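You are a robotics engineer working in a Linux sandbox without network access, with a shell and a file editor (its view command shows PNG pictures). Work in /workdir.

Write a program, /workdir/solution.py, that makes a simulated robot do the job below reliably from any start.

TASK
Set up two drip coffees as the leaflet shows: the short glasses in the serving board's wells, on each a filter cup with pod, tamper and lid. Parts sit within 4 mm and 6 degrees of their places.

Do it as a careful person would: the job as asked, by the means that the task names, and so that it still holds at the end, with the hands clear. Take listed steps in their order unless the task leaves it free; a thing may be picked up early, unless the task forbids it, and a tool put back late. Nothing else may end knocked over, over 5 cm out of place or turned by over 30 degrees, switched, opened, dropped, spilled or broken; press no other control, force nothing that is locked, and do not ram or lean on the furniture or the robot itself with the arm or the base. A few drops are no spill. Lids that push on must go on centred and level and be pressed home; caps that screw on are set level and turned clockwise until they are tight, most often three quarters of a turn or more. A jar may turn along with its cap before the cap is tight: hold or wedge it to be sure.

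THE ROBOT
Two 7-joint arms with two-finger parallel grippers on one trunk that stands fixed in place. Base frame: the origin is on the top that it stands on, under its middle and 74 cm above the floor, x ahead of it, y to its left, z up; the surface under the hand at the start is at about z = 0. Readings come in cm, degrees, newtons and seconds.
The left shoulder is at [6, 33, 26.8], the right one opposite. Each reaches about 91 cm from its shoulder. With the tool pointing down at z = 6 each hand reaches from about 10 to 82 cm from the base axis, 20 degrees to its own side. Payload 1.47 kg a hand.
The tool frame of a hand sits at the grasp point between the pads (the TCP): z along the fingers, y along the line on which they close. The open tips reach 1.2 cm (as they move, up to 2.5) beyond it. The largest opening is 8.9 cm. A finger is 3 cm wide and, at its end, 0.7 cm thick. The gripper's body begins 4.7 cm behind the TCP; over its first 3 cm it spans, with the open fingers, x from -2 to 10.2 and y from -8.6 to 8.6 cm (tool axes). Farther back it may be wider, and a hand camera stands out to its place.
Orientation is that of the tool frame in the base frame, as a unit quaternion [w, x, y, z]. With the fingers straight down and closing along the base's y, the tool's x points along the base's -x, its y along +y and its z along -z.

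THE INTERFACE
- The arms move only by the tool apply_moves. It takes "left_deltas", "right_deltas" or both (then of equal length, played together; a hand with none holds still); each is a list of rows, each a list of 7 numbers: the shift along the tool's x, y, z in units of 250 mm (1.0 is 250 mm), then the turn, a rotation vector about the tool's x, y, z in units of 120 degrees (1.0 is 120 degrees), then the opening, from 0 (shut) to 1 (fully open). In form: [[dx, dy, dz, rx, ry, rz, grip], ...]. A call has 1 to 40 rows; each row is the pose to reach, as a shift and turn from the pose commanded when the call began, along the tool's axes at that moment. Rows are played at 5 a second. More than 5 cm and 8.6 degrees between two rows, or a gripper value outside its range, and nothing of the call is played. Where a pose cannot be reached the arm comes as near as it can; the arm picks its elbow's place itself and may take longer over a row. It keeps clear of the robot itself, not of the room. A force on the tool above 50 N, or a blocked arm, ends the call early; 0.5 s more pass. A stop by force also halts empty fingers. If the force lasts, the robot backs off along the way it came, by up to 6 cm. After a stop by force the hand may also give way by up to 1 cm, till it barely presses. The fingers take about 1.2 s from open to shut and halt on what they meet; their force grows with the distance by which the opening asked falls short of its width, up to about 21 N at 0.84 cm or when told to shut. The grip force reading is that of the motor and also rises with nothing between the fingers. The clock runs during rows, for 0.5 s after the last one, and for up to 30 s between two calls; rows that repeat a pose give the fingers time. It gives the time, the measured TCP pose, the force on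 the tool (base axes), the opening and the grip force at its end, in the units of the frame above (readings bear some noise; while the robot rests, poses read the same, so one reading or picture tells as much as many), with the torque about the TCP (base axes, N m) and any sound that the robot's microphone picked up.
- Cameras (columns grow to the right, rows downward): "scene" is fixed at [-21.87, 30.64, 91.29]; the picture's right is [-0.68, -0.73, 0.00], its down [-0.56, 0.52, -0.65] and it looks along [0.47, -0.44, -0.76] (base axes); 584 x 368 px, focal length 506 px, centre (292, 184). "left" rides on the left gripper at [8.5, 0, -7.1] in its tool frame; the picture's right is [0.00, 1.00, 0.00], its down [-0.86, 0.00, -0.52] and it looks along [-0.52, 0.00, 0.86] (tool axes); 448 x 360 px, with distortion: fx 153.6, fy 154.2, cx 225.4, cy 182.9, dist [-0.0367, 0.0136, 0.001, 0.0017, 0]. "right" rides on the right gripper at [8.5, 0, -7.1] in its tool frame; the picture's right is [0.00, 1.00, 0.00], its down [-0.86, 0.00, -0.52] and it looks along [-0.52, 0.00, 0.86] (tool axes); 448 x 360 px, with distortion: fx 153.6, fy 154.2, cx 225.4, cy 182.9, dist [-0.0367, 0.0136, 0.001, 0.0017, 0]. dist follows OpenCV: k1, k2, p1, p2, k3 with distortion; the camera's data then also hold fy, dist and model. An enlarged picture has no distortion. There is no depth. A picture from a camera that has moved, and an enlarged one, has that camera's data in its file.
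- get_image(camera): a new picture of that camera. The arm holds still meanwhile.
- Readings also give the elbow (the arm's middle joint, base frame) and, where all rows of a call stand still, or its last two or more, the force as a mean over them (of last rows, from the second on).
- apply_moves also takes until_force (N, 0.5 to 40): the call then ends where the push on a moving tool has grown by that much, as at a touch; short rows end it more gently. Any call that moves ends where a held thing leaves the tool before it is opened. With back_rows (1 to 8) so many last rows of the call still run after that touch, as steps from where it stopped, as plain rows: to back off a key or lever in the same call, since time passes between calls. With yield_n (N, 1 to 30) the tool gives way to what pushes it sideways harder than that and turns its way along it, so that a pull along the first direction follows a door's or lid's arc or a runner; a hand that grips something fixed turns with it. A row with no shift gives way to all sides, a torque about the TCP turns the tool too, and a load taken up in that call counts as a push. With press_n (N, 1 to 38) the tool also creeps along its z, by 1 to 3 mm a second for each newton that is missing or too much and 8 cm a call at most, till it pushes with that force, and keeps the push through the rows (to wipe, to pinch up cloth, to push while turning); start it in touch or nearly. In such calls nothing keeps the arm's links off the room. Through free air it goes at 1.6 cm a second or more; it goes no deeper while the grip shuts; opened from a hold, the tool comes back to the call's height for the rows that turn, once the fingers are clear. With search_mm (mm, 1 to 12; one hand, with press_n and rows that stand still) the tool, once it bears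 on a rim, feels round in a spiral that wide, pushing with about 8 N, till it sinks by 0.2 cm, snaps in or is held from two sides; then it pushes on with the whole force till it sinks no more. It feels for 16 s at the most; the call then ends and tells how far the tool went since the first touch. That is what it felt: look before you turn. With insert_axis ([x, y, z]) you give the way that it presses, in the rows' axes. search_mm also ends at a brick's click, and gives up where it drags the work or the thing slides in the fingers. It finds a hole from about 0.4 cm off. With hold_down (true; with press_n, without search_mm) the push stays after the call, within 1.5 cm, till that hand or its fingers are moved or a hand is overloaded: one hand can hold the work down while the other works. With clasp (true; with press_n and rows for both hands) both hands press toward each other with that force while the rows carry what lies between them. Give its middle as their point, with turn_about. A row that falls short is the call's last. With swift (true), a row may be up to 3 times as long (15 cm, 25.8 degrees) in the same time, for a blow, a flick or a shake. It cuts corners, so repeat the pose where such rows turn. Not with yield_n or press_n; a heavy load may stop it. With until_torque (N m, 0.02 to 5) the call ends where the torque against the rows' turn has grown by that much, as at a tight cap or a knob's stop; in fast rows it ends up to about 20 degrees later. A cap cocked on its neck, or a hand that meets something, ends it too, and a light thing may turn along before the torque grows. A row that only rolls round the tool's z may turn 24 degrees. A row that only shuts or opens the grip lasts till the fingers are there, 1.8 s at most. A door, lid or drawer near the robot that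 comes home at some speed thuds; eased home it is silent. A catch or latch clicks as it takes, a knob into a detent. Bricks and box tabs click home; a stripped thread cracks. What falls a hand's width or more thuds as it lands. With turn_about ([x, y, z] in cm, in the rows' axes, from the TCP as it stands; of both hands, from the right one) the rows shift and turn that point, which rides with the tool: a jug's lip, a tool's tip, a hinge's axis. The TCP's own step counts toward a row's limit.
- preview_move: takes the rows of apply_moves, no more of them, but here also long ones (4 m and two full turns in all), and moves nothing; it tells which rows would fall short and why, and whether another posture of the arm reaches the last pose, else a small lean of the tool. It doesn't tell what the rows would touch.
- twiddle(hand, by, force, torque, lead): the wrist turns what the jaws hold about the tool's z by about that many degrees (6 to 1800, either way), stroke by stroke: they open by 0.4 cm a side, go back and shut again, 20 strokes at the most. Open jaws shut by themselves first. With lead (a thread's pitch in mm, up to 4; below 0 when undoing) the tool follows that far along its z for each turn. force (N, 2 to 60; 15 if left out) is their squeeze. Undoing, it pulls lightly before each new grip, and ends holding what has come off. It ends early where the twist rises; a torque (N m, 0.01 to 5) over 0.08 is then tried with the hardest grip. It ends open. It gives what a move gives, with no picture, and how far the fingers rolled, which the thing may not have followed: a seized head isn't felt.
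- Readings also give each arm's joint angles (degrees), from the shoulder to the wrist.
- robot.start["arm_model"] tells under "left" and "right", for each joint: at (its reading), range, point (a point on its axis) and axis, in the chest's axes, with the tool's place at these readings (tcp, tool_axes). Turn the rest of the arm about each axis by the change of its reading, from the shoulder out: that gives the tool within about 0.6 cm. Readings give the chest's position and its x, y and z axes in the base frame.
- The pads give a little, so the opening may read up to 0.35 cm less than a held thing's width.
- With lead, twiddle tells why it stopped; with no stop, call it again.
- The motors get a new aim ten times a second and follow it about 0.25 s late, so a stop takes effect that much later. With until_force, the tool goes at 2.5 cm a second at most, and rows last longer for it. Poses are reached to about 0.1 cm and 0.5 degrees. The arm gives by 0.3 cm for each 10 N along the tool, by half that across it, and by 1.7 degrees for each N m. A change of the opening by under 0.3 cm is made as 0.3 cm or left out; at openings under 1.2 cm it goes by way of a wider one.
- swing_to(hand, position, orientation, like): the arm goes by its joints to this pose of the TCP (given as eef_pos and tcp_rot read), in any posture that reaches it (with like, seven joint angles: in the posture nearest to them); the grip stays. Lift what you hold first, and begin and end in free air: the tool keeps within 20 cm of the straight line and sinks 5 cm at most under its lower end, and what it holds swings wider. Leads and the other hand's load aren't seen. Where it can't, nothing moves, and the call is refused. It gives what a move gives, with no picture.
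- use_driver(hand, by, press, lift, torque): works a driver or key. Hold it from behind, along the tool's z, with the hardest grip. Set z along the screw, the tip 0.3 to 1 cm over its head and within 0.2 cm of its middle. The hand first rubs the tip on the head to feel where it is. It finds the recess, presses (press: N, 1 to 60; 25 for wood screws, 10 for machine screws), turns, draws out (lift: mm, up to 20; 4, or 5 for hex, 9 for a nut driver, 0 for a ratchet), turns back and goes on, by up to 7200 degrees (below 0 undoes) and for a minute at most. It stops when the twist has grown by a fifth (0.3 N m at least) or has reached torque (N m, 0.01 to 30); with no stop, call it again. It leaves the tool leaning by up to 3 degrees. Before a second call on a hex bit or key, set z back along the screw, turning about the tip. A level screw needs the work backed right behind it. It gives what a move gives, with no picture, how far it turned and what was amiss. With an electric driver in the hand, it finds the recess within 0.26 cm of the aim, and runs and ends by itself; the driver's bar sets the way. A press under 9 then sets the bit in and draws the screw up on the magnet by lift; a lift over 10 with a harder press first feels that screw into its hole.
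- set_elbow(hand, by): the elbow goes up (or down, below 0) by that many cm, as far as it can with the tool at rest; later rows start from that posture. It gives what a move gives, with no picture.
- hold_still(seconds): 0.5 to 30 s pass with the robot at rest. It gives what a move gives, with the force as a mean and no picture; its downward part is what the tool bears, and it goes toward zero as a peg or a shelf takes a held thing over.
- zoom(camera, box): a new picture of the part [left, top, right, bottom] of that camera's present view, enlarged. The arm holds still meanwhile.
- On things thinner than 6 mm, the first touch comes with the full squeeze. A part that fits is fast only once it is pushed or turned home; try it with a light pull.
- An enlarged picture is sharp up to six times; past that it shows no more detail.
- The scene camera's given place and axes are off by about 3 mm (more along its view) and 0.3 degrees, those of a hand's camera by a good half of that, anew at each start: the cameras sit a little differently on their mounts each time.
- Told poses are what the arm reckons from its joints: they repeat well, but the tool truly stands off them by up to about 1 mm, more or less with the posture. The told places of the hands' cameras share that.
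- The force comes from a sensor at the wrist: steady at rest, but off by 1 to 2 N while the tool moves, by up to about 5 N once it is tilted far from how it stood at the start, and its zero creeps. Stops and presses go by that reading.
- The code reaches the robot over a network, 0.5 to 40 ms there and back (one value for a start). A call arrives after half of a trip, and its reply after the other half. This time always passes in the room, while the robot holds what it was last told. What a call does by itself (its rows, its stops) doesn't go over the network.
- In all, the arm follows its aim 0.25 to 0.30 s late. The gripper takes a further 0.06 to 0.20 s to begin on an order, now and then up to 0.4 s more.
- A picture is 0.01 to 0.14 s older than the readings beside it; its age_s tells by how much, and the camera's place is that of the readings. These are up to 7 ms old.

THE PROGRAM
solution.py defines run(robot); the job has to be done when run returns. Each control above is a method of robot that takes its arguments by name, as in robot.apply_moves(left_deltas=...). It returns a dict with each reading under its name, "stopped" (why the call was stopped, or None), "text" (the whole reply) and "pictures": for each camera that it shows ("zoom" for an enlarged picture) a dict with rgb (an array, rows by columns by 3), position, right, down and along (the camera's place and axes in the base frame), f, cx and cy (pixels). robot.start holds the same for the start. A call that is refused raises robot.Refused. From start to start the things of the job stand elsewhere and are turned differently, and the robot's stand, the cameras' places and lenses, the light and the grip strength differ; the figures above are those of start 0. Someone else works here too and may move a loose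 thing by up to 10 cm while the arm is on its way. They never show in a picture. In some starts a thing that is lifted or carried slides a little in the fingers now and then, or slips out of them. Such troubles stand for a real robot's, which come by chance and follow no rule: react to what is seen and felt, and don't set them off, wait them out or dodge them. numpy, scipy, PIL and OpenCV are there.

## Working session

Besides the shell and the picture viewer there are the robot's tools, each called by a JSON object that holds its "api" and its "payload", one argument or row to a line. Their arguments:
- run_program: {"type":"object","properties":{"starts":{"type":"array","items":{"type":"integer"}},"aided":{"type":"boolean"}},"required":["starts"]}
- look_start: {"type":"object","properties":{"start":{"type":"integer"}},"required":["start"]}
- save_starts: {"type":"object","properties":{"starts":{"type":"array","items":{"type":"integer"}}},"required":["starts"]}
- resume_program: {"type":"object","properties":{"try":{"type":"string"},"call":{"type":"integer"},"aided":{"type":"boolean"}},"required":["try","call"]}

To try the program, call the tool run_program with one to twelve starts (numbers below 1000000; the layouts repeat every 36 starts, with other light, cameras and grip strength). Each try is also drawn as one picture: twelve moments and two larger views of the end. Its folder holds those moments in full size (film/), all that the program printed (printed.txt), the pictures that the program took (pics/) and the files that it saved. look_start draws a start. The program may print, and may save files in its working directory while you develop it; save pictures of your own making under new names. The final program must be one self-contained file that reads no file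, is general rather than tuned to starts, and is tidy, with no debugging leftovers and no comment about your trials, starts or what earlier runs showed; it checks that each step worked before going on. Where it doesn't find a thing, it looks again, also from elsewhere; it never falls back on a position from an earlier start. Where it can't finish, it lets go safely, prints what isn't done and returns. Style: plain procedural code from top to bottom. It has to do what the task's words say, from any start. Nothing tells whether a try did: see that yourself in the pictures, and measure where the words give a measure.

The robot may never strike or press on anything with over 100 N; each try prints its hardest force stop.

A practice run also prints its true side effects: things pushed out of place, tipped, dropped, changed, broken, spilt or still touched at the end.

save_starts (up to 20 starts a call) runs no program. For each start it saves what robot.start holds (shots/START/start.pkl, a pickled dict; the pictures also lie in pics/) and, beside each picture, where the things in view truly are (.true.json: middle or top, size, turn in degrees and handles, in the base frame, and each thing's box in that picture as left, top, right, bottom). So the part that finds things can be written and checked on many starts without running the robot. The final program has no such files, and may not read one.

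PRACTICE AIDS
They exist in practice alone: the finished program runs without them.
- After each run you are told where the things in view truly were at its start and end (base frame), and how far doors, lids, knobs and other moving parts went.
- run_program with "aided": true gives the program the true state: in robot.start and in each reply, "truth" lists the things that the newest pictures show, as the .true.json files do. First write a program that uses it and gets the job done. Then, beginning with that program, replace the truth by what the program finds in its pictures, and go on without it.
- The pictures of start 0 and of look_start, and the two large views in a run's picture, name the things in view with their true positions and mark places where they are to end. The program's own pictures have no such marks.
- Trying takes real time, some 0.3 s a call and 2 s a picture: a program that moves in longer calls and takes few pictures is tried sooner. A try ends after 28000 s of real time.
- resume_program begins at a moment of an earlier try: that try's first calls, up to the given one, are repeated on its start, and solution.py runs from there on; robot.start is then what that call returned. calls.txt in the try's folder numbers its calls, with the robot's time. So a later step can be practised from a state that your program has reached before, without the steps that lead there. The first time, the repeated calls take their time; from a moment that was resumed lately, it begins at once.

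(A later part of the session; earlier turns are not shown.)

```bash
cd /workdir && ls dev tmp && wc -l dev/*.py && cat dev/p1_base.py dev/p2_arm.py
```

```text
dev:
drop.py
kin.py
p1_base.py
p2_arm.py
p3_move.py
p4_see.py
p5_survey.py
p6_handle.py
wrap.py
xlib.py

tmp:
a.txt
abs.py
allt.pkl
b.txt
bear.py
c1.py
c2.py
c3.py
cal.py
carve.py
cupcal.py
d1.py
d2.py
d3.py
d4.py
d5.py
d6.py
dist.py
drops.py
e1.py
e2.py
e3.py
e4.py
e5.py
ed.py
err.py
ev.sh
ev2.sh
exp_release.py
f0.py
f1.py
f2.py
f3.py
fin.py
final.py
final_solution.py
k1.py
k2.py
layouts.png
lying.py
m.png
mont.py
newfall.py
off.py
ov.py
pod.py
q1.py
q2.py
q3.py
q4.py
q5.py
q6.py
q7.py
q8.py
q9.py
r1.py
ray.py
reach.py
rect.py
ringfit.py
ringopt.py
rings.py
roll.pkl
roll.py
roll2.pkl
roll2.py
scenes0.png
scenes1.png
sim.py
sol_v1.py
solution_018.py
sum.py
t1.py
track.py
v1.png
v1.py
world
   30 dev/drop.py
   41 dev/kin.py
  106 dev/p1_base.py
  194 dev/p2_arm.py
  157 dev/p3_move.py
  401 dev/p4_see.py
  170 dev/p5_survey.py
  405 dev/p6_handle.py
   70 dev/wrap.py
   48 dev/xlib.py
 1622 total
"""Sets up two drip coffees: glasses in the board's wells, then filter cups, pods, tampers and lids.

The hand cameras first map the room and find the parts by their circular edges. Each part is then looked at again,
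taken, measured in the fingers, lowered into its seat by feel, and checked by eye before the next one is fetched.

Lengths are in cm, angles in degrees, and places in the base frame unless said otherwise.
"""
import cv2
import numpy as np
from scipy.sparse.csgraph import dijkstra
from scipy.spatial.distance import cdist
from scipy.spatial.transform import Rotation

HANDS = ("left", "right")
STEPS = ("glass", "cup", "pod", "tamper", "lid")
UP = np.array([0.0, 0.0, 1.0])

# Heights count from a part's underside.
#   gape, squeeze, width: the opening on the way to the part, the one asked to hold it, and the one then read
#   release: the opening with which it is let go in a stack
#   pinch, bite: the height at which it is held, and how far the finger tips reach beyond that
#   floor: the lowest that a finger tip may come
#   seat: the height of its underside over the table in the finished coffee
#   entry, into: how far above its seat it meets the rim that it goes into, and whose rim that is
#   tilt: the most that the fingers may lean while they set it in
PARTS = {
    "glass": dict(radius=3.0, height=7.8, gape=8.4, squeeze=0.0, width=5.9, release=7.7,
                  pinch=7.0, bite=1.8, floor=3.0, seat=1.2, entry=1.2, into="well", tilt=50),
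    "cup": dict(radius=4.2, height=5.8, gape=8.4, squeeze=0.0, width=5.85, release=7.65,
                pinch=5.0, bite=1.8, floor=2.0, seat=8.4, entry=0.6, into="glass", tilt=50),
    "pod": dict(radius=2.35, height=1.6, gape=6.8, squeeze=4.1, width=4.45, release=6.25,
                pinch=1.4, bite=0.9, floor=0.25, seat=9.2, entry=5.0, into="cup", tilt=15),
    "tamper": dict(radius=2.4, height=2.9, gape=4.0, squeeze=0.0, width=1.36, release=1.8,
                   pinch=2.4, bite=0.7, floor=0.6, seat=10.8, entry=3.4, into="cup", tilt=15),
    "lid": dict(radius=3.1, height=3.0, gape=4.2, squeeze=0.0, width=1.56, release=3.35,
                pinch=2.4, bite=0.7, floor=1.35, seat=13.5, entry=0.7, into="cup", tilt=50),
}
SOFT_POD_WIDTH = 4.62
BOARD_HALF = np.array([12.5, 5.8])
BOARD_TOP = 2.4
WELL_OFFSET = 6.2
LEAFLET_HALF_WIDTH, LEAFLET_RUN, LEAFLET_DEPTH, LEAFLET_TOP = 21.0, 13.45, 19.3, 26.5
FULL_OPENING = 8.87

READINGS = {}  # the robot's latest readings
ARMS = {}  # for each hand: its kinematics, its camera, the opening asked and what it holds
WORLD = {}  # what has been seen: table, wall, leaflet, board, loose parts and the two stacks


def unit(v):
    return v / np.linalg.norm(v, axis=-1, keepdims=True)


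def heading(yaw):
    """The level unit vector(s) at this angle from the base's x."""
    a = np.radians(yaw)
    return np.stack([np.cos(a), np.sin(a), 0 * a], -1)


def bearing(v):
    return np.degrees(np.arctan2(v[..., 1], v[..., 0]))


def wrap(angle):
    return (angle + 180) % 360 - 180


def apart(a, b):
    """The distance between places as seen from above."""
    return np.linalg.norm((a - b)[..., :2], axis=-1)


def lean_of(axis):
    """The angle between an axis and the vertical."""
    return np.degrees(np.arccos(np.clip(axis @ UP, -1, 1)))


def tool_axes(yaw, tilt=0.0):
    """Fingers down, the camera looking toward yaw, and the fingers swung that way by tilt."""
    angles = np.stack(np.broadcast_arrays(yaw, 180.0 - np.asarray(tilt)), -1)
    return Rotation.from_euler("ZY", angles, degrees=True).as_matrix()


def leaning(lean, toward):
    """The unit vector(s) that lean by this angle from the vertical, toward a bearing."""
    lean = np.radians(lean)[..., None]
    return np.sin(lean) * heading(toward) + np.cos(lean) * UP


def tip_reach(opening):
    """How far the finger tips stand beyond the TCP: their links swing as they close."""
    return np.sqrt(5.5**2 - (3.55 - (FULL_OPENING - opening) / 2) ** 2) - 3.0


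def note(reply):
    READINGS.update(reply)
    return reply


def tool_pose(hand):
    w, x, y, z = READINGS[hand + "_tcp_rot"]
    return np.array(READINGS[hand + "_eef_pos"]), Rotation.from_quat([x, y, z, w]).as_matrix()


def posture(hand):
    return np.array(READINGS[hand + "_joint angles"])


# ---------------------------------------------------------------- the arms and the room around them


def chain(*balls, step=4.0):
    """Balls (x, y, z, radius) strung along a polyline."""
    balls = np.array(balls, float)
    runs = [np.linspace(a, b, int(np.ceil(np.linalg.norm(a[:3] - b[:3]) / step)), endpoint=False)
            for a, b in zip(balls, balls[1:])]
    return np.vstack(runs + [balls[-1]])


# The left arm's links from its shoulder, with all joints at zero; the right arm is its mirror image.
LINKS = [
    chain((0, 0, -21, 5), (0, 0, -12, 5)),
    chain((0, 0, -8, 5), (0, 1, 0, 5.2)),
    chain((0, -7, 0, 5), (0, -7, 11, 5), (0, 0, 11, 5), (0, 0, 19, 4.6)),
    chain((0, 0, 23, 4.6), (5.25, -2, 29.3, 4.8)),
    chain((5.25, 7.5, 29.3, 4.8), (-2.5, 7.5, 37.5, 4.8), (-2.5, 0, 38, 4.6), (-2.5, 0, 44, 4.4)),
    chain((-2.5, 0, 47, 4.4), (-2.5, 6, 58, 3.6), (-2.5, 5.5, 63.5, 4.2)),
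    chain((-2.5, 0, 63.5, 4.6), (-10.1, 0, 63, 4.6), (-10.1, 0, 71, 4.4)),
]
MAST = np.vstack([chain((0, 0, 2, 5.5), (0, 0, 6, 5.3)), chain((4, 0, 10.5, 3.4), (-8, 0, 10.5, 3.4), step=2),
                  chain((-2, 0, 14, 2.5), (-16, 0, 72, 2.5)), [(-13, 0, 75, 7)]])


def load_arms(start):
    """Takes each arm's joint axes from the robot's own model and sets them to the zero posture."""
    chest = np.array(start["chest position"])
    for hand in HANDS:
        model = start["arm_model"][hand]
        arm = ARMS[hand] = dict(point=np.array(model["point"]) + chest, axis=unit(np.array(model["axis"])),
                                tcp=np.array(model["tcp"]) + chest, axes=np.array(model["tool_axes"]).T,
                                limits=np.array(model["range"]).T, lens=start["pictures"][hand], rest=posture(hand),
                                opening=FULL_OPENING, load=None, out=False, shunned=[])
        tcp, axes, points, directions, _ = forward(hand, -np.array(model["at"]))
        arm.update(tcp=tcp[0], axes=axes[0], point=points[0], axis=directions[0])
        mirror = [1, 1 if hand == "left" else -1, 1, 1]
        arm["links"] = [link * mirror + [*arm["point"][0], 0] for link in LINKS]


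def forward(hand, q):
    """For postures q: the TCP, the tool's axes, the joints' points and axes, and the links' frames."""
    arm, q = ARMS[hand], np.radians(np.atleast_2d(q))
    turn, shift = np.tile(np.eye(3), (len(q), 1, 1)), np.zeros((len(q), 3))
    points, directions, frames = [], [], []
    for point, axis, angle in zip(arm["point"], arm["axis"], q.T[..., None, None]):
        frames.append((turn, shift))
        points.append(turn @ point + shift)
        directions.append(turn @ axis)
        k = np.cross(np.eye(3), axis)
        turn = turn @ (np.eye(3) + np.sin(angle) * k + (1 - np.cos(angle)) * (k @ k))
        shift = points[-1] - turn @ point
    return turn @ arm["tcp"] + shift, turn @ arm["axes"], np.stack(points, 1), np.stack(directions, 1), frames


def solve(hand, q, tcp, axes, rounds=25):
    """The postures nearest to q that give these tool poses, and whether each one does."""
    low, high = ARMS[hand]["limits"] + [[3, 3, 3, 18, 3, 45, 3], [-3, -3, -3, -3, -3, -3, -3]]
    q = np.atleast_2d(q)
    for _ in range(rounds):
        now, now_axes, points, directions, _ = forward(hand, q)
        twist = Rotation.from_matrix(axes @ now_axes.transpose(0, 2, 1)).as_rotvec()
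        miss = np.hstack([tcp - now, 20 * twist])
        if np.abs(miss).max() < 0.01:
            break
        jac = np.concatenate([np.cross(directions, now[:, None] - points), 20 * directions], 2)
        damped = jac.transpose(0, 2, 1) @ jac + 0.5 * np.eye(6)
        step = np.degrees(jac @ np.linalg.solve(damped, miss[..., None]))[..., 0]
        q = np.clip(q + step * 25 / np.maximum(25, np.abs(step).max(1, keepdims=True)), low, high)
    return q, np.linalg.norm(miss, axis=1) < 0.06


def plain_posture(hand, tcp, axes):
    """A first guess for these tool poses: the elbow up and the whole arm in one upright plane."""
    arm = ARMS[hand]
    sense = arm["axis"][0, 2]
    azimuth = bearing(np.atleast_2d(tcp) - arm["point"][0])
    roll = wrap(bearing(np.atleast_2d(axes[..., 1])) + 90 - azimuth)
    q = np.tile([0.0, -10, 0, 130, 0, 55, 0], (len(roll), 1))
    q[:, 0], q[:, 6] = sense * azimuth, np.clip(-sense * roll, -170, 170)
    return q


def hand_balls(opening, load=None):
    """The gripper, its camera and what it holds, as balls in the tool frame."""
    y, tip = opening / 2, tip_reach(opening)
    balls = [chain((0, 0, -14, 4.8), (0, 0, -10, 4.6)), chain((0, -2.5, -8, 3.3), (0, 2.5, -8, 3.3), step=2.5),
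             chain((5, 0, -11.5, 1.5), (7.5, 0, -9.5, 1.8), step=2), [(8.9, 0, -7.8, 3.0)]]
    for side in (-1, 1):
        balls.append(chain((0, side * 5, -8, 2.2), (0, side * (y + 2.2), tip - 5.6, 2.1), step=2))
        balls.append(chain((0, side * (y + 0.9), tip - 3.4, 1.3), (0, side * (y + 0.6), tip - 1.4, 0.9), step=1))
        balls += [chain((x, side * (y + 0.35), tip - 3, 0.55), (x, side * (y + 0.35), tip - 0.5, 0.55), step=1.3)
                  for x in (-1.05, 1.05)]
    if load:
        part = PARTS[load["kind"]]
        rim = circle(load["base"], load["axis"], part["radius"] - 0.5, 0.5, 10)[0]
        balls.append(np.hstack([rim, np.full((len(rim), 1), 0.5)]))
        balls.append([(*(load["base"] + load["axis"] * part["height"] / 2), min(2.8, part["height"] / 2))])
    return np.vstack(balls)


def circle(base, axis, radius, height, count):
    """Points on a ring round the axis (or each of the axes), and the ring's direction at them."""
    u = unit(np.cross(axis, [0.6, 0.8, 1e-6]))[..., None, :]
    v = np.cross(axis[..., None, :], u)
    a = np.linspace(0, 2 * np.pi, count, endpoint=False)[:, None]
    centre = (base + axis * height)[..., None, :]
    return centre + radius * (u * np.cos(a) + v * np.sin(a)), v * np.cos(a) - u * np.sin(a)


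def arm_balls(hand, q, opening, load=None):
    """For postures q: each link's balls and then the hand's, as (centres, radii)."""
    tcp, axes, _, _, frames = forward(hand, q)
    shapes = ARMS[hand]["links"] + [hand_balls(opening, load)]
    return [(shape[:, :3] @ turn.transpose(0, 2, 1) + shift[:, None], shape[:, 3])
            for shape, (turn, shift) in zip(shapes, frames + [(axes, tcp)])]


def joined(balls):
    return np.concatenate([c for c, _ in balls], 1), np.concatenate([r for _, r in balls])


def outside(*gaps):
    """The distance from a solid, given the distances from its faces."""
    gaps = np.stack(np.broadcast_arrays(*gaps))
    return np.linalg.norm(np.maximum(gaps, 0), axis=0) + np.minimum(gaps.max(0), 0)


def in_frame(thing, points):
    """Points along, across and above a thing that stands on the table."""
    d = points - thing["at"]
    return d @ heading(thing["yaw"]), d @ heading(thing["yaw"] + 90), d[..., 2]


def wells():
    board = WORLD["board"]
    return [board["at"] + side * WELL_OFFSET * heading(board["yaw"]) for side in (-1, 1)]


def bulk(part):
    """An upright cylinder round a loose part: its middle, its radius and the height of its top."""
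    radius, half = PARTS[part["kind"]]["radius"], part["axis"] * PARTS[part["kind"]]["height"] / 2
    middle = part["at"] + half
    return middle, np.hypot(radius, apart(half, 0)), middle[2] + abs(half[2]) + radius * apart(part["axis"], 0)


def tallest():
    return max([bulk(part)[2] for part in WORLD["loose"]], default=0.0)


def room_gap(points, skip=None):
    """The distance of points from the wall and from all that stands on the table, but for the part or stack to skip.

    With none to skip the arm is only passing, and the tallest loose part counts everywhere, since it may be moved.
    """
    gaps = [points[..., 2] - tallest() if skip is None else np.full(points.shape[:-1], 50.0)]
    if WORLD["wall"]:
        gaps.append(-in_frame(WORLD["wall"], points)[0] - 1.5)
    if WORLD["leaflet"]:
        back, side, z = in_frame(WORLD["leaflet"], points)
        face = (z * LEAFLET_RUN - back * LEAFLET_TOP) / np.hypot(LEAFLET_RUN, LEAFLET_TOP)
        above = np.maximum(face, z - LEAFLET_TOP)
        gaps.append(outside(above, back - LEAFLET_DEPTH, np.abs(side) - LEAFLET_HALF_WIDTH) - 0.8)
    pillars = [bulk(part) for part in WORLD["loose"] if part is not skip]
    if WORLD["board"]:
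        x, y, z = in_frame(WORLD["board"], points)
        if skip is None or "kind" in skip:
            gaps.append(outside(np.abs(x) - BOARD_HALF[0], np.abs(y) - BOARD_HALF[1], z - BOARD_TOP))
        for well, stack in zip(wells(), WORLD["stacks"]):
            if stack is not skip:
                pillars += [(well, PARTS[k]["radius"], PARTS[k]["seat"] + PARTS[k]["height"]) for k in stack["parts"]]
    for at, radius, top in pillars:
        gaps.append(outside(apart(points, at) - radius, points[..., 2] - top))
    return np.min(gaps, 0)


def clearance(hand, q, opening, load=None, skip=None, swinging=True):
    """For postures q, the least gap to the room, the mast, the other arm and the arm's own foot.

    Swings by the joints need more room from the robot itself than straight moves do.
    """
    balls = arm_balls(hand, q, opening, load)
    centres, radii = joined(balls[2:])
    above_table = np.where(radii > 1.4, centres[..., 2] - 0.5, 50)
    gap = (np.minimum(room_gap(centres, skip), above_table) - radii).min(1)
    other = HANDS[hand == "left"]
    other_centres, other_radii = joined(arm_balls(other, ARMS[other]["rest"], FULL_OPENING))
    fixed = np.vstack([MAST, np.column_stack([other_centres[0], other_radii])])
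    others = (cdist(centres.reshape(-1, 3), fixed[:, :3]) - fixed[:, 3]).min(1).reshape(centres.shape[:2]) - radii
    (foot, foot_radii), (wrist, wrist_radii) = joined(balls[:3]), joined(balls[5:])
    own = np.linalg.norm(wrist[:, :, None] - foot[:, None], axis=-1) - wrist_radii[:, None] - foot_radii
    return np.minimum(gap, np.minimum(others.min(1), own.min((1, 2)) - 0.6) - (2.1 if swinging else 0.4))
```

```bash
cd /workdir && cat dev/p3_move.py dev/p4_see.py
```

```text
# ---------------------------------------------------------------- moving


def rate(hand, path, axes, opening, load=None, skip=None):
    """Rates candidate paths of the TCP: the postures at their first points, and a cost (inf if out of the question)."""
    q, ok = solve(hand, plain_posture(hand, path[0], axes), path[0], axes, 35)
    first, cost, gap = q.copy(), np.zeros(len(q)), np.full(len(q), 50.0)
    for k, tcp in enumerate(path):
        live = np.flatnonzero(ok)
        if not len(live):
            break
        q[live], ok[live] = solve(hand, q[live], tcp[live], axes[live])
        gap[live] = np.minimum(gap[live], clearance(hand, q[live], opening, load, skip, k == 0))
        twist, elbow, roll = np.abs(q[:, 2]) + np.abs(q[:, 4]), q[:, 3], np.abs(q[:, 6])
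        strain = np.maximum(45 - elbow, 0) / 12 + np.maximum(elbow - 172, 0) / 3 + np.maximum(roll - 150, 0) / 8
        cost = np.maximum(cost, strain + twist / 30 + roll / 150)
    return first, np.where(ok & (gap > 0.3), cost + 2 * np.maximum(2.5 - gap, 0) ** 2, np.inf)


def move(robot, hand, tcp=None, axes=None, opening=None, step=2.5, feel=None):
    """Goes straight to a pose, or with feel until a push of that many newtons; returns why it stopped early, if so."""
    now, now_axes = tool_pose(hand)
    if opening is not None:
        ARMS[hand]["opening"] = opening
    shift = np.zeros(3) if tcp is None else (tcp - now) @ now_axes
    turn = np.zeros(3) if axes is None else Rotation.from_matrix(now_axes.T @ axes).as_rotvec(degrees=True)
    count = int(np.clip(np.ceil(max(np.linalg.norm(shift) / step, np.linalg.norm(turn) / 6)), 1, 40))
    load = ARMS[hand]["load"]
    grip = (PARTS[load["kind"]]["squeeze"] if load else ARMS[hand]["opening"]) / FULL_OPENING
    whole = np.hstack([shift / 25, turn / 120])
    rows = [[*(whole * k / count).tolist(), float(grip)] for k in range(1, count + 1)]
    guard = {"until_force": feel} if feel else {}
    return note(robot.apply_moves(**{hand + "_deltas": rows}, **guard))["stopped"]


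def rise(robot, hand, height):
    move(robot, hand, tool_pose(hand)[0] * [1, 1, 0] + UP * height, step=1.5)


def swing(robot, hand, goal):
    """Goes to a posture by the joints, in stages short enough to stay on that line; False if refused or cut short."""
    start = posture(hand)
    if np.abs(goal - start).max() < 0.5:
        return True
    for q in np.linspace(start, goal, int(np.abs(goal - start)[:4].max() / 65) + 2)[1:]:
        (tcp,), (axes,) = forward(hand, q)[:2]
        x, y, z, w = Rotation.from_matrix(axes).as_quat().tolist()
        try:
            reply = robot.swing_to(hand=hand, position=tcp.tolist(), orientation=[w, x, y, z], like=q.tolist())
        except robot.Refused:
            return False
        if note(reply)["stopped"]:
            return False
    return True


def waypoints(hand, q):
    """Postures like q with the TCP higher, nearer to or farther from the arm's foot, or a little way round it."""
    (tcp,), axes = forward(hand, q)[:2]
    foot = ARMS[hand]["point"][0] * [1, 1, 0]
    radius, azimuth = apart(tcp, foot), bearing(tcp - foot)
    goals = [foot + heading(azimuth) * r + UP * z for r in (radius, radius - 7, 30, 44, 58)
             for z in (tcp[2] + 3, tcp[2] + 9, 28, 36, 45) if z > tcp[2]]
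    goals += [tcp + heading(azimuth + side) * 10 + UP * z for side in (-90, 90) for z in (0.5, 6)]
    found, ok = solve(hand, np.tile(q, (len(goals), 1)), np.array(goals), axes)
    return found[ok]


def route(hand, goal, margin):
    """The shortest chain of postures to the goal that keeps this margin, or as much of it as its ends allow."""
    arm, start = ARMS[hand], posture(hand)
    ends = forward(hand, [start, goal])[0]
    end_gaps = clearance(hand, [start, goal], arm["opening"], arm["load"])

    def clear(q):
        needed = np.minimum((end_gaps - 0.15 + 0.05 * cdist(forward(hand, q)[0], ends)).min(1), margin)
        return clearance(hand, q, arm["opening"], arm["load"]) >= needed

    def blocked(a, b):
        q = np.linspace(a, b, int(np.abs(b - a).max() / 2.5) + 4)
        return not (clear(q[2::5]).all() and clear(q).all())

    if not blocked(start, goal):
        return [goal]
    stops = np.vstack([waypoints(hand, q) for q in (start, (start + goal) / 2, goal)])
    stops = np.vstack([start, goal, stops[clear(stops) & ~shunned(hand, stops, 4)]])
    length, passed = cdist(stops[:, :6], stops[:, :6]) + 25, set()
    for _ in range(500):
        following = dijkstra(length, indices=1, return_predecessors=True)[1]
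        at, way = 0, []
        while at != 1:
            if following[at] < 0:
                return None
            if (at, following[at]) not in passed and blocked(stops[at], stops[following[at]]):
                length[at, following[at]] = length[following[at], at] = np.inf
                break
            passed.add((at, following[at]))
            at = following[at]
            way.append(stops[at])
        else:
            return way
    return None


def shunned(hand, q, within):
    """Which of these postures are like one that has failed before."""
    return (cdist(q, np.reshape(ARMS[hand]["shunned"], (-1, 7)), "chebyshev") < within).any(1)


def travel(robot, hand, goal):
    """Takes the hand to a posture, after the other arm has gone to rest; False if it does not get there."""
    arm, other = ARMS[hand], HANDS[hand == "left"]
    if ARMS[other]["out"]:
        park(robot, other)
    arm["out"] = True
    for _ in range(3):
        way = route(hand, goal, 2.0) or route(hand, goal, 0.6)
        failed = next((q for q in way or [] if not swing(robot, hand, q)), None if way else goal)
        if failed is None:
            return True
        dbg('NOROUTE' if not way else 'SWINGFAIL', hand, posture(hand).round(), goal.round(), clearance(hand, [posture(hand), goal], arm["opening"], arm["load"]))
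        if arm["load"] and not gripping(robot, hand):
            break
        arm["shunned"].append(failed)
        if failed is goal:
            break
    return False


def gripping(robot, hand):
    """Whether the fingers press on something about as wide as the part that they are to hold."""
    load = ARMS[hand]["load"]
    if load and READINGS[hand + "_finger_force"] < 1.5:  # a part that only slides lets the force sink for a moment
        note(robot.hold_still(seconds=0.5))
    fits = load and abs(READINGS[hand + "_opening"] - load["width"]) < 0.6
    return bool(fits and READINGS[hand + "_finger_force"] >= 1.5)


def high_poses(hand, radii, height, tilt):
    """Poses all round the arm's foot with the camera outward: TCPs, axes, postures and costs."""
    azimuth, radius = (a.ravel() for a in np.meshgrid(np.arange(-100.0, 101, 10), radii))
    tcp = ARMS[hand]["point"][0] * [1, 1, 0] + heading(azimuth) * radius[:, None] + UP * height
    axes = tool_axes(azimuth + 180, tilt)
    return tcp, axes, *rate(hand, [tcp], axes, FULL_OPENING)


def park(robot, hand):
    """Sends the arm to wait high, drawn in and on its own side, as far as the wall allows."""
    tcp, _, q, cost = high_poses(hand, (24.0, 30.0, 36.0, 44.0), 38, 0)
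    cost += np.linalg.norm(tcp[:, :2] - [24, 50 if hand == "left" else -50], axis=1) / 8
    for _ in range(4):
        best = np.argmin(cost + 5 * shunned(hand, q, 15))
        if np.isinf(cost[best]) or travel(robot, hand, q[best]):
            break
    ARMS[hand].update(rest=posture(hand), out=False)


# ---------------------------------------------------------------- seeing

# The circular edges (radius, height) by which each thing is known.
RINGS = {
    "well": [(2.72, 0.0)],
    "glass": [(2.98, 7.8), (2.68, 7.8), (2.2, 1.1)],
    "cup": [(2.88, 5.8), (2.68, 5.8), (4.24, 0.9)],
    "pod": [(2.32, 1.25), (2.33, 0.85)],
    "tamper": [(2.4, 0.3)],
    "lid": [(3.12, 0.9)],
}
FINE_RINGS = {
    "well": [],
    "glass": [(2.45, 0.0)],
    "cup": [(2.4, 0.0), (4.22, 0.6)],
    "pod": [(2.07, 1.6), (2.3, 0.3)],
    "tamper": [(2.4, 0.12), (0.56, 2.9)],
    "lid": [(3.1, 0.7), (0.7, 3.0)],
}
# The two ends (radius, height) of the wall that shows against the table; of a glass, that is the inner one.
WALLS = {
    "glass": [(2.2, 0.4), (2.72, 7.5)],
    "cup": [(2.88, 1.5), (2.88, 5.6)],
    "pod": [(2.35, 0.6), (2.35, 1.0)],
    "tamper": [(2.4, 0.0), (2.4, 0.3)],
    "lid": [(3.1, 0.7), (3.1, 0.9)],
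}
LYING = {"glass": 86, "cup": 104}  # the lean of a tall part that lies on its side
# For each part, the usual match of its rings, and the colours on and round it: (colour, radius, height, least share).
LOOKS = {
    "glass": (0.58, [("green", 2.5, 7.8, 0.5), ("clear", 1.3, 1.1, 0.8), ("green", 3.8, 0.0, 0.6)]),
    "cup": (0.56, [("metal", 2.2, 5.8, 0.8), ("metal", 3.6, 0.95, 0.7), ("green", 5.0, 0.0, 0.4)]),
    "pod": (0.72, [("brown", 1.5, 1.6, 0.9), ("green", 3.2, 0.0, 0.5)]),
    "tamper": (0.86, [("metal", 1.8, 0.3, 0.8), ("green", 3.0, 0.0, 0.7)]),
    "lid": (0.85, [("metal", 2.4, 1.0, 0.7), ("dark", 0.35, 2.6, 0.5), ("green", 3.9, 0.0, 0.55)]),
}
DOUBTFUL = 0.75  # a part that matches by no more than this share of the usual may be something else, or may not stand
CAMERA_AT = np.array([8.5, 0.0, -7.1])
CAMERA_AXES = np.array([[0.0, 1.0, 0.0], [-0.856, 0.0, -0.517], [-0.517, 0.0, 0.856]])
TABLE_GRID = np.stack(np.meshgrid(np.arange(-20.0, 130), np.arange(-100.0, 101), [0.0], indexing="ij"), -1)[:, :, 0]


def project(picture, points):
    """The pixels of points in a picture, and whether it shows them above the gripper's body."""
    d = points - picture["position"]
    depth = d @ picture["along"]
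    x, y = (d @ picture[side] / np.maximum(depth, 1e-3) for side in ("right", "down"))
    u, v = picture["cx"] + picture["f"] * x, picture["cy"] + picture["f"] * y
    rows, columns = picture["rgb"].shape[:2]
    return u, v, (depth > 0) & (y < 0.72) & (u >= 0) & (v >= 0) & (u <= columns - 1) & (v <= rows - 1)


def sample(picture, layer, points):
    """A layer's values at the points (0 where they are out of view), and which are in view."""
    u, v, seen = project(picture, points)
    return layer[(v * seen + 0.5).astype(int), (u * seen + 0.5).astype(int)] * seen, seen


def camera_at(hand, tcp, axes):
    """The hand camera's whole view from a tool pose."""
    right, down, along = CAMERA_AXES @ axes.T
    return dict(ARMS[hand]["lens"], position=tcp + axes @ CAMERA_AT, right=right, down=down, along=along)


def hues(rgb):
    """Brightness, green over red and green over blue, the last two as logarithms."""
    red, green, blue = np.moveaxis(np.log(cv2.GaussianBlur(rgb.astype(np.float32), (0, 0), 1) + 3), -1, 0)
    return np.exp(green), green - red, green - blue


def take(robot, hand, box=None):
    """An undistorted picture of a part of the hand's view, with its colours sorted against the table's green."""
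    lens = ARMS[hand]["lens"]
    rows, columns = lens["rgb"].shape[:2]
    box = [0, 0, columns, rows] if box is None else box
    box = np.clip(box, [0, 0, 40, 40], [columns - 40, rows - 40, columns, rows])
    picture = robot.zoom(camera=hand, box=[int(b) for b in box])["pictures"]["zoom"]
    _, a, b = hues(lens["rgb"])
    table = (a > 0.15) & (b > 0.05)
    cast = np.median(a[table]) - 0.35, np.median(b[table]) - 0.22
    light, a, b = hues(picture["rgb"])
    a, b = a - cast[0], b - cast[1]
    green, brown = (a > 0.16) & (b > 0.03) & (light > 25), (a < -0.13) & (light > 12)
    dark = light < 0.42 * np.percentile(light, 99.5)
    return dict(picture, green=green, brown=brown, metal=~green & ~brown, clear=~brown, dark=dark,
                paper=(np.abs(a) < 0.12) & (b < 0.24) & (light > 90))


def take_of(robot, hand, point, size):
    """A picture of a stretch of about this size round a point."""
    view = camera_at(hand, *tool_pose(hand))
    d = point - view["position"]
    depth = max(d @ view["along"], 1.0)
    xy = np.array([d @ view["right"], d @ view["down"]]) / depth
    r2 = min(xy @ xy, 2.0)
    middle = [view["cx"], view["cy"]] + view["f"] * xy * (1 + view["dist"][0] * r2 + view["dist"][1] * r2**2)
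    half = view["f"] * size / 2 / depth * np.sqrt(1 + xy**2)
    return take(robot, hand, [*(middle - half), *(middle + half)])


def climb(score, start, spread, rounds=10, count=400):
    """The best-scoring parameters near the start, by drawing samples ever closer round the best ones."""
    random = np.random.default_rng(0)
    mean, cover = np.array(start, float), np.diag(np.square(spread, dtype=float))
    floor = cover * 1e-5
    for _ in range(rounds):
        tries = random.multivariate_normal(mean, cover, count)
        tries[0] = mean
        best = tries[np.argsort(-score(tries))[:count // 10]]
        mean, cover = best[:count // 40].mean(0), 0.85 * np.cov(best.T) + 0.15 * cover + floor
    return mean, score(mean[None])[0]


def fit_outline(pictures, colour, outline, poses):
    """Finds a flat thing of one colour on the green table, given outline(margin): points just inside and outside it."""

    def score(tries, margin):
        ahead, left = heading(tries[:, 2])[:, None], heading(tries[:, 2] + 90)[:, None]
        base = tries[:, None] * [1, 1, 0]
        total = 0
        for points, sign in zip(outline(margin), (1, -1)):
            world = base + points[:, :1] * ahead + points[:, 1:2] * left + points[:, 2:] * UP
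            taken = [sample(p, p[colour].astype(np.int8) - p["green"], world) for p in pictures]
            total = total + sign * (sum(v for v, _ in taken) / (sum(s for _, s in taken) + 1)).mean(1) / 2
        return total

    rough = np.concatenate([score(batch, 2.0) for batch in np.array_split(poses, len(poses) // 4000 + 1)])
    found = [climb(lambda tries: score(tries, 0.5) + score(tries, 1.5), pose, (1.5, 1.5, 4), 6, 200)
             for pose in poses[np.argsort(-rough)[:3]]]
    (x, y, yaw), value = max(found, key=lambda f: f[1])
    return dict(at=np.array([x, y, 0.0]), yaw=yaw) if value > 0.5 else None


def table_poses(yaws):
    spots = TABLE_GRID[25:115:3, 35:166:3, :2].reshape(-1, 2)
    return np.array([(x, y, yaw) for x, y in spots[on_table(spots)] for yaw in yaws])


def on_table(points, margin=0.0):
    outline = WORLD["table"]
    return np.array([cv2.pointPolygonTest(outline, (float(p[0]), float(p[1])), True) >= margin for p in points])


def leaflet_outline(margin):
    """In the leaflet's frame, whose origin is the middle of its front foot and whose x runs backward."""
    slope = unit(np.array([LEAFLET_RUN, 0, LEAFLET_TOP]))
    half = LEAFLET_HALF_WIDTH
    edge = [np.array([(0, y, 0) + slope * m for y in np.linspace(-half + 3, half - 3, 7)]
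                     + [(0, side * (half - m), 0) + slope * s for side in (-1, 1) for s in (3, 8, 14, 21)])
            for m in (margin, -margin)]
    edge[1][:7, [0, 2]] = -margin, 0
    return edge


def board_outline(margin):
    (a, b), along, across = BOARD_HALF, np.linspace(-0.8, 0.8, 6), (-0.6, 0, 0.6)
    return [np.array([(t * a, side * (b + m), z) for side in (-1, 1) for t in along]
                     + [(side * (a + m), t * b, z) for side in (-1, 1) for t in across])
            for m, z in ((-margin, BOARD_TOP), (margin + 0.4, BOARD_TOP / 2))]


def map_room(pictures):
    """Finds the table's outline, the leaflet, and the wall along the table's edge behind the leaflet."""
    green = np.any([sample(p, p["green"], TABLE_GRID)[0] for p in pictures], 0).astype(np.uint8)
    _, labels, stats, _ = cv2.connectedComponentsWithStats(cv2.morphologyEx(green, cv2.MORPH_OPEN, np.ones((4, 4))))
    cells = TABLE_GRID[(labels == 1 + stats[1:, cv2.CC_STAT_AREA].argmax()) & (green > 0)]
    WORLD["table"] = cv2.convexHull(cells[:, :2].astype(np.float32))
    WORLD["leaflet"] = fit_outline(pictures, "paper", leaflet_outline, table_poses(np.arange(-130.0, 131, 8)))
    if WORLD["leaflet"]:
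        yaws = WORLD["leaflet"]["yaw"] + np.arange(-30, 30, 0.5)
        depth = cells @ heading(yaws).T
        edge = np.percentile(depth, 99.8, axis=0)
        best = (depth > edge - 3).sum(0).argmax()
        WORLD["wall"] = dict(at=heading(yaws[best]) * (edge[best] + 0.5), yaw=yaws[best])


def edge_field(rgb, blur, over_noise=5):
    """Edges as complex numbers: twice their direction, and a size near 1 on the crest of any clear edge."""
    smooth = cv2.GaussianBlur(np.log(rgb.astype(np.float32) + 15), (0, 0), blur)
    gradient = cv2.Sobel(smooth, cv2.CV_32F, 1, 0) + 1j * cv2.Sobel(smooth, cv2.CV_32F, 0, 1)
    power = (np.abs(gradient) ** 2).sum(2)
    crest = cv2.dilate(power, np.ones((2 * int(1.5 * blur + 0.5) + 1,) * 2))
    noise = over_noise * np.percentile(power[power > 0], 40)
    return ((gradient**2).sum(2) / np.sqrt((power + noise) * (crest + noise))).astype(np.complex64)


def plan_view(picture):
    """The picture's edges as a camera looking straight down from the same place would see them."""
    eye = picture["position"]
    rows, columns = picture["rgb"].shape[:2]
    rays = rays_of(picture, np.array([0, columns, 0, columns]), np.array([0, 0, rows, rows]))
    slopes = np.clip(rays[:, :2] / np.maximum(-rays[:, 2:], 0.05), -1.3, 1.3)
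    step = max(1 / picture["f"], 0.12 / eye[2])
    low = slopes.min(0)
    x, y = np.meshgrid(*(np.arange(a, b + 8 * step, step) for a, b in zip(low, slopes.max(0))))
    u, v, seen = project(picture, eye + np.stack([x, y, -np.ones_like(x)], -1))
    source = cv2.GaussianBlur(picture["rgb"], (0, 0), 0.4 * step * picture["f"])
    flat = cv2.remap(source, np.float32(u), np.float32(v), cv2.INTER_LINEAR, borderMode=cv2.BORDER_REPLICATE)
    return dict(field=edge_field(flat, 0.9) * seen, low=low, step=step, eye=eye)


def upright(plan, kind):
    """Places where a part of this kind, standing on the table, matches the edges: (score, base), best first."""
    rings, eye, step, low = RINGS[kind], plan["eye"], plan["step"], plan["low"]
    top, total = eye[2] - rings[0][1], 0
    for radius, z in rings:
        depth = eye[2] - z
        pixels = radius / depth / step
        offsets = np.arange(-int(pixels) - 2, int(pixels) + 3)
        grid = offsets + 1j * offsets[:, None]
        weight = np.maximum(1 - np.abs(np.abs(grid) - pixels), 0)
        kernel = (weight / weight.sum() * np.exp(2j * np.angle(grid))).astype(np.complex64)
        match = sum(cv2.filter2D(np.ascontiguousarray(part(plan["field"])), -1, np.ascontiguousarray(part(kernel)),
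                                 borderType=cv2.BORDER_CONSTANT) for part in (np.real, np.imag))
        scale = top / depth
        aligned = np.column_stack([np.eye(2) * scale, (scale - 1) * low / step])
        match = cv2.warpAffine(match, aligned, match.shape[::-1], flags=cv2.INTER_LINEAR | cv2.WARP_INVERSE_MAP)
        total = total + match / len(rings)
    span = 2 * int(1.5 / top / step) + 1
    row, column = np.nonzero((total >= cv2.dilate(total, np.ones((span, span)))) & (total > 0.15))
    places = eye[:2] + (low + step * np.column_stack([column, row])) * top
    found = [(float(score), np.array([*place, 0.0])) for score, place in zip(total[row, column], places)]
    return sorted(found, key=lambda f: -f[0])[:8]


def share(picture, colour, base, radius, height):
    """How much of a level ring round this place shows the colour."""
    values, seen = sample(picture, picture[colour], circle(base, UP, radius, height, 24)[0])
    return values.sum() / max(seen.sum(), 1)


def sightings(picture):
    """The loose parts that a picture shows standing on the table."""
    plan, found = plan_view(picture), []
    for kind, (usual, probes) in LOOKS.items():
        for score, at in upright(plan, kind):
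            whole = project(picture, circle(at, UP, *RINGS[kind][0], 24)[0])[2].mean() > 0.65
            coloured = all(share(picture, colour, at, r, z) >= least for colour, r, z, least in probes)
            if whole and coloured and score > 0.62 * usual:
                found.append(dict(kind=kind, at=at, axis=UP, score=score / usual))
    return found


def rays_of(picture, u, v):
    return picture["along"] + (np.multiply.outer(u - picture["cx"], picture["right"])
                               + np.multiply.outer(v - picture["cy"], picture["down"])) / picture["f"]


def strangeness(picture):
    """Adds to a picture what belongs to nothing known: edges, sharp and softened, and patches paler than the table."""
    eye, (rows, columns) = picture["position"], picture["rgb"].shape[:2]
    rays = rays_of(picture, *np.meshgrid(np.arange(2, columns, 4), np.arange(2, rows, 4)))
    heights = np.array([0, 0.8, 1.6, BOARD_TOP, 3.5, 4.5, 6, 7.5, 9, 11, 13, 15])[:, None, None, None]
    points = eye + rays * (heights - eye[2]) / np.minimum(rays[..., 2:], -0.01)
    x, y, z = np.abs(in_frame(WORLD["board"], points))
    off_board = np.where(z < BOARD_TOP + 0.1, np.maximum(x - BOARD_HALF[0], y - BOARD_HALF[1]), 50)
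    board, face = (off_board < 0.7).any(0), (off_board[3] < -0.7) & (np.hypot(x[3] - WELL_OFFSET, y[3]) > 3.3)
    feet = np.min([apart(points, foot) for foot in [MAST[0, :3]] + [ARMS[hand]["point"][0] for hand in HANDS]], 0) < 8
    known = ((room_gap(points, {}) < 0.4) | feet).any(0) | ~on_table(points[0].reshape(-1, 3), 1).reshape(board.shape)
    table, free = (cv2.resize(np.float32(~known & mask), (columns, rows)) for mask in (~board, ~board | face))
    light, green, _ = hues(picture["rgb"])
    bare = picture["green"]
    usual_light, usual_green = (np.median(layer[bare]) if bare.any() else 0 for layer in (light, green))
    sharp = edge_field(picture["rgb"], 1.0, 30) * free
    soft = 2 * (cv2.GaussianBlur(sharp.real, (0, 0), 3) + 1j * cv2.GaussianBlur(sharp.imag, (0, 0), 3))
    pale = np.clip((usual_green - green - 0.08) / 0.05, -1, 1) * table * (light > 0.55 * usual_light)
    return dict(picture, soft=soft, sharp=sharp, pale=pale)


def in_sight(kind, base, axis, points, eye):
    """Which of a part's points are not hidden from the eye by the discs that its own rings span."""
    rays, points, axis = eye - points, points - base[..., None, :], axis[..., None, :]
    height, slope = (points * axis).sum(-1), (rays * axis).sum(-1)
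    clear = np.ones(height.shape, bool)
    for radius, z in RINGS[kind] + FINE_RINGS[kind] if kind != "glass" else []:
        way = (z - height) / slope
        clear &= (way < 0.001) | (np.linalg.norm(points + rays * way[..., None] - axis * z, axis=-1) > radius)
    return clear


def outline_match(picture, edges, kind, base, axis):
    """For poses of a part: how well they fit a picture's strange edges and pale patches, and how much shows."""
    seen = project(picture, base + axis * PARTS[kind]["height"] / 2)[2]
    base, axis = base[seen], axis[seen]
    side = unit(np.cross(axis, picture["position"] - base))[:, None]
    radius, height = np.linspace(*WALLS[kind], 6).T[..., None]

    def flanks(margin):
        return np.hstack([base[:, None] + axis[:, None] * height + s * side * (radius + margin) for s in (-1, 1)])

    curves = [circle(base, axis, r, z, 14) for r, z in RINGS[kind] + FINE_RINGS[kind][:1]]
    points, along = np.concatenate(curves + [(flanks(0), axis[:, None].repeat(12, 1))] * (kind in LYING), 2)
    (u, v, _), (u1, v1, _) = project(picture, points), project(picture, points + 0.01 * along)
    found, shown = sample(picture, picture[edges], points)
    clear = in_sight(kind, base, axis, points, picture["position"])
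    fit = -((found * np.exp(-2j * np.arctan2(v1 - v, u1 - u))).real * clear).mean(1) / (0.7 * clear.mean(1) + 0.3)
    core = [circle(base, axis, r - 0.4, z, 4)[0] for r, z in zip(radius, height)]
    inner = np.hstack(core + [flanks(-0.15), flanks(-0.4)])
    outer = np.hstack([flanks(0.15), flanks(0.5)])
    contrast = sample(picture, picture["pale"], inner)[0].mean(1) - sample(picture, picture["pale"], outer)[0].mean(1)
    result = np.zeros((2, len(seen)))
    result[:, seen] = fit + 0.3 * contrast, shown.mean(1)
    return result


def settled(kind, poses):
    """The bases and axes of parts at rest on the table or board, given their middles' x and y, lean and bearing."""
    axis = leaning(poses[:, 2], poses[:, 3])
    base = poses[:, :3] * [1, 1, 0] - axis * PARTS[kind]["height"] / 2
    rims = np.hstack([circle(base, axis, r, z, 24)[0] for r, z in RINGS[kind] + FINE_RINGS[kind] + [(2.0, 0.0)]])
    x, y, z = in_frame(WORLD["board"], rims)
    ground = BOARD_TOP * (np.abs(x) < BOARD_HALF[0]) * (np.abs(y) < BOARD_HALF[1])
    return base + UP * (ground - z).max(1)[:, None], axis


def oddness(pictures, spots):
    """How much that is strange the pictures show at these spots."""
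    odd = [cv2.GaussianBlur(np.abs(p["soft"]) + np.maximum(p["pale"], 0), (0, 0), 1.5 * p["f"] / p["position"][2])
           for p in pictures]
    busy, shown = sum(np.array(sample(picture, layer, spots)) for picture, layer in zip(pictures, odd))
    return busy / (shown + 0.5)


def fallen(pictures, kind, near):
    """The part of this kind, however it lies or leans, that explains what is strange near a spot; else None."""

    def score(poses, edges):
        rests = settled(kind, poses)
        match, shown = sum(outline_match(picture, edges, kind, *rests) for picture in pictures)
        propped = np.abs(poses[:, 2] - LYING.get(kind, 0))
        return match / (shown + 0.3) * (1 - 0.02 * np.minimum(propped, 10))

    spots = near + np.stack(np.meshgrid(np.arange(-6, 6, 0.6), np.arange(-6, 6, 0.6), [0.0]), -1).reshape(-1, 3)
    spots = spots[np.argsort(-oddness(pictures, spots))[:200], :2]
    leans = (0, 1), (18, 6), (36, 10), (68, 20), (LYING.get(kind, 52), 30)
    poses = np.array([(*spot, lean, 360 * k / count) for spot in spots for lean, count in leans for k in range(count)])
    rough, fits = np.concatenate([score(batch, "soft") for batch in np.array_split(poses, 10)]), []
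    for _ in range(8):
        pose = poses[rough.argmax()]
        rough[(apart(poses[:, :2], pose[:2]) < 2) & (leaning(*poses[:, 2:].T) @ leaning(*pose[2:]) > 0.9)] = -1
        for edges, spread in (("soft", (0.4, 0.4, 4, 10)), ("sharp", (0.2, 0.2, 2, 4))):
            pose, value = climb(lambda tries: score(tries, edges), pose, spread, 6, 120)
        fits.append((value, pose))
    dbg('FALLEN', kind, len(pictures), *[x for f in sorted(fits, key=lambda f: -f[0])[:4] for x in (float(f[0]), f[1].round(1))])
    value, pose = max(fits, key=lambda fit: fit[0])
    (base,), (axis,) = settled(kind, pose[None])
    return dict(kind=kind, at=base, axis=axis, score=DOUBTFUL) if value > 0.27 else None


def measure(picture, kind, base, axis, shift, tilt, squash=np.eye(3)):
    """Fits a thing's rings to a picture's edges, given its likely pose and the leeway: base, axis and match."""
    rings = np.array(RINGS[kind] + FINE_RINGS[kind])
    across = circle(np.zeros(3), axis, np.radians(1), 0.0, 4)[0][:2]
    spread = np.array([*np.broadcast_to(shift, 3), tilt, tilt])
    field = edge_field(picture["rgb"], 1.2)
    field = np.dstack([field.real, field.imag])
    offsets = np.arange(-90, 90.1, 0.5)

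    def outline(x):
        direction = unit(axis + x[3:] @ across)
        points, along = np.concatenate([circle(0.0, direction, r, z, 60) for r, z in rings], 1) @ squash
        return np.array([base + x[:3] + points, along])

    def pixels(points):
        u, v, _ = project(picture, points)
        return u + 1j * v

    points = outline(np.zeros(5))[0]
    shown = project(picture, points)[2] & in_sight(kind, base, axis, points, picture["position"])
    if shown.sum() < 30:
        return base, axis, 0.0

    def scorer(x, blur):
        points, along = outline(x)[:, shown]
        at = pixels(points)
        normal = np.exp(1j * np.angle(1j * (pixels(points + 0.01 * along) - at)))
        slopes = np.array([((pixels(outline(x + 0.01 * e)[0, shown]) - at) / normal).real for e in np.eye(5)]) / 0.01
        spots = at[:, None] + normal[:, None] * offsets
        edges = cv2.remap(field, np.float32(spots.real), np.float32(spots.imag), cv2.INTER_LINEAR) @ [1, 1j]
        match = (edges / normal[:, None] ** 2).real
        match = cv2.GaussianBlur(np.maximum(match, 0), (0, 1), 2 * blur).ravel()
        rows = np.arange(len(at)) * len(offsets)

        def score(tries):
            steps = np.clip(2 * ((tries - x) @ slopes - offsets[0]) + 0.5, 0, len(offsets) - 1).astype(int)
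            return match[rows + steps].mean(1) - 0.006 * np.square(tries / spread).sum(1)

        return score

    tries = np.random.default_rng(0).normal(size=(12000, 5)) * spread * 1.2
    rough, fits = scorer(np.zeros(5), 2.0)(tries), []
    for _ in range(6):
        x = tries[rough.argmax()]
        rough[np.linalg.norm((tries - x) / spread, axis=1) < 0.8] = -1
        for blur, reach in ((1.5, 0.3), (0.4, 0.1)):
            x, value = climb(scorer(x, blur), x, spread * reach, 8, 240)
        fits.append((value, x))
    value, x = max(fits, key=lambda fit: fit[0])
    return base + x[:3], unit(axis + x[3:] @ across), value
```

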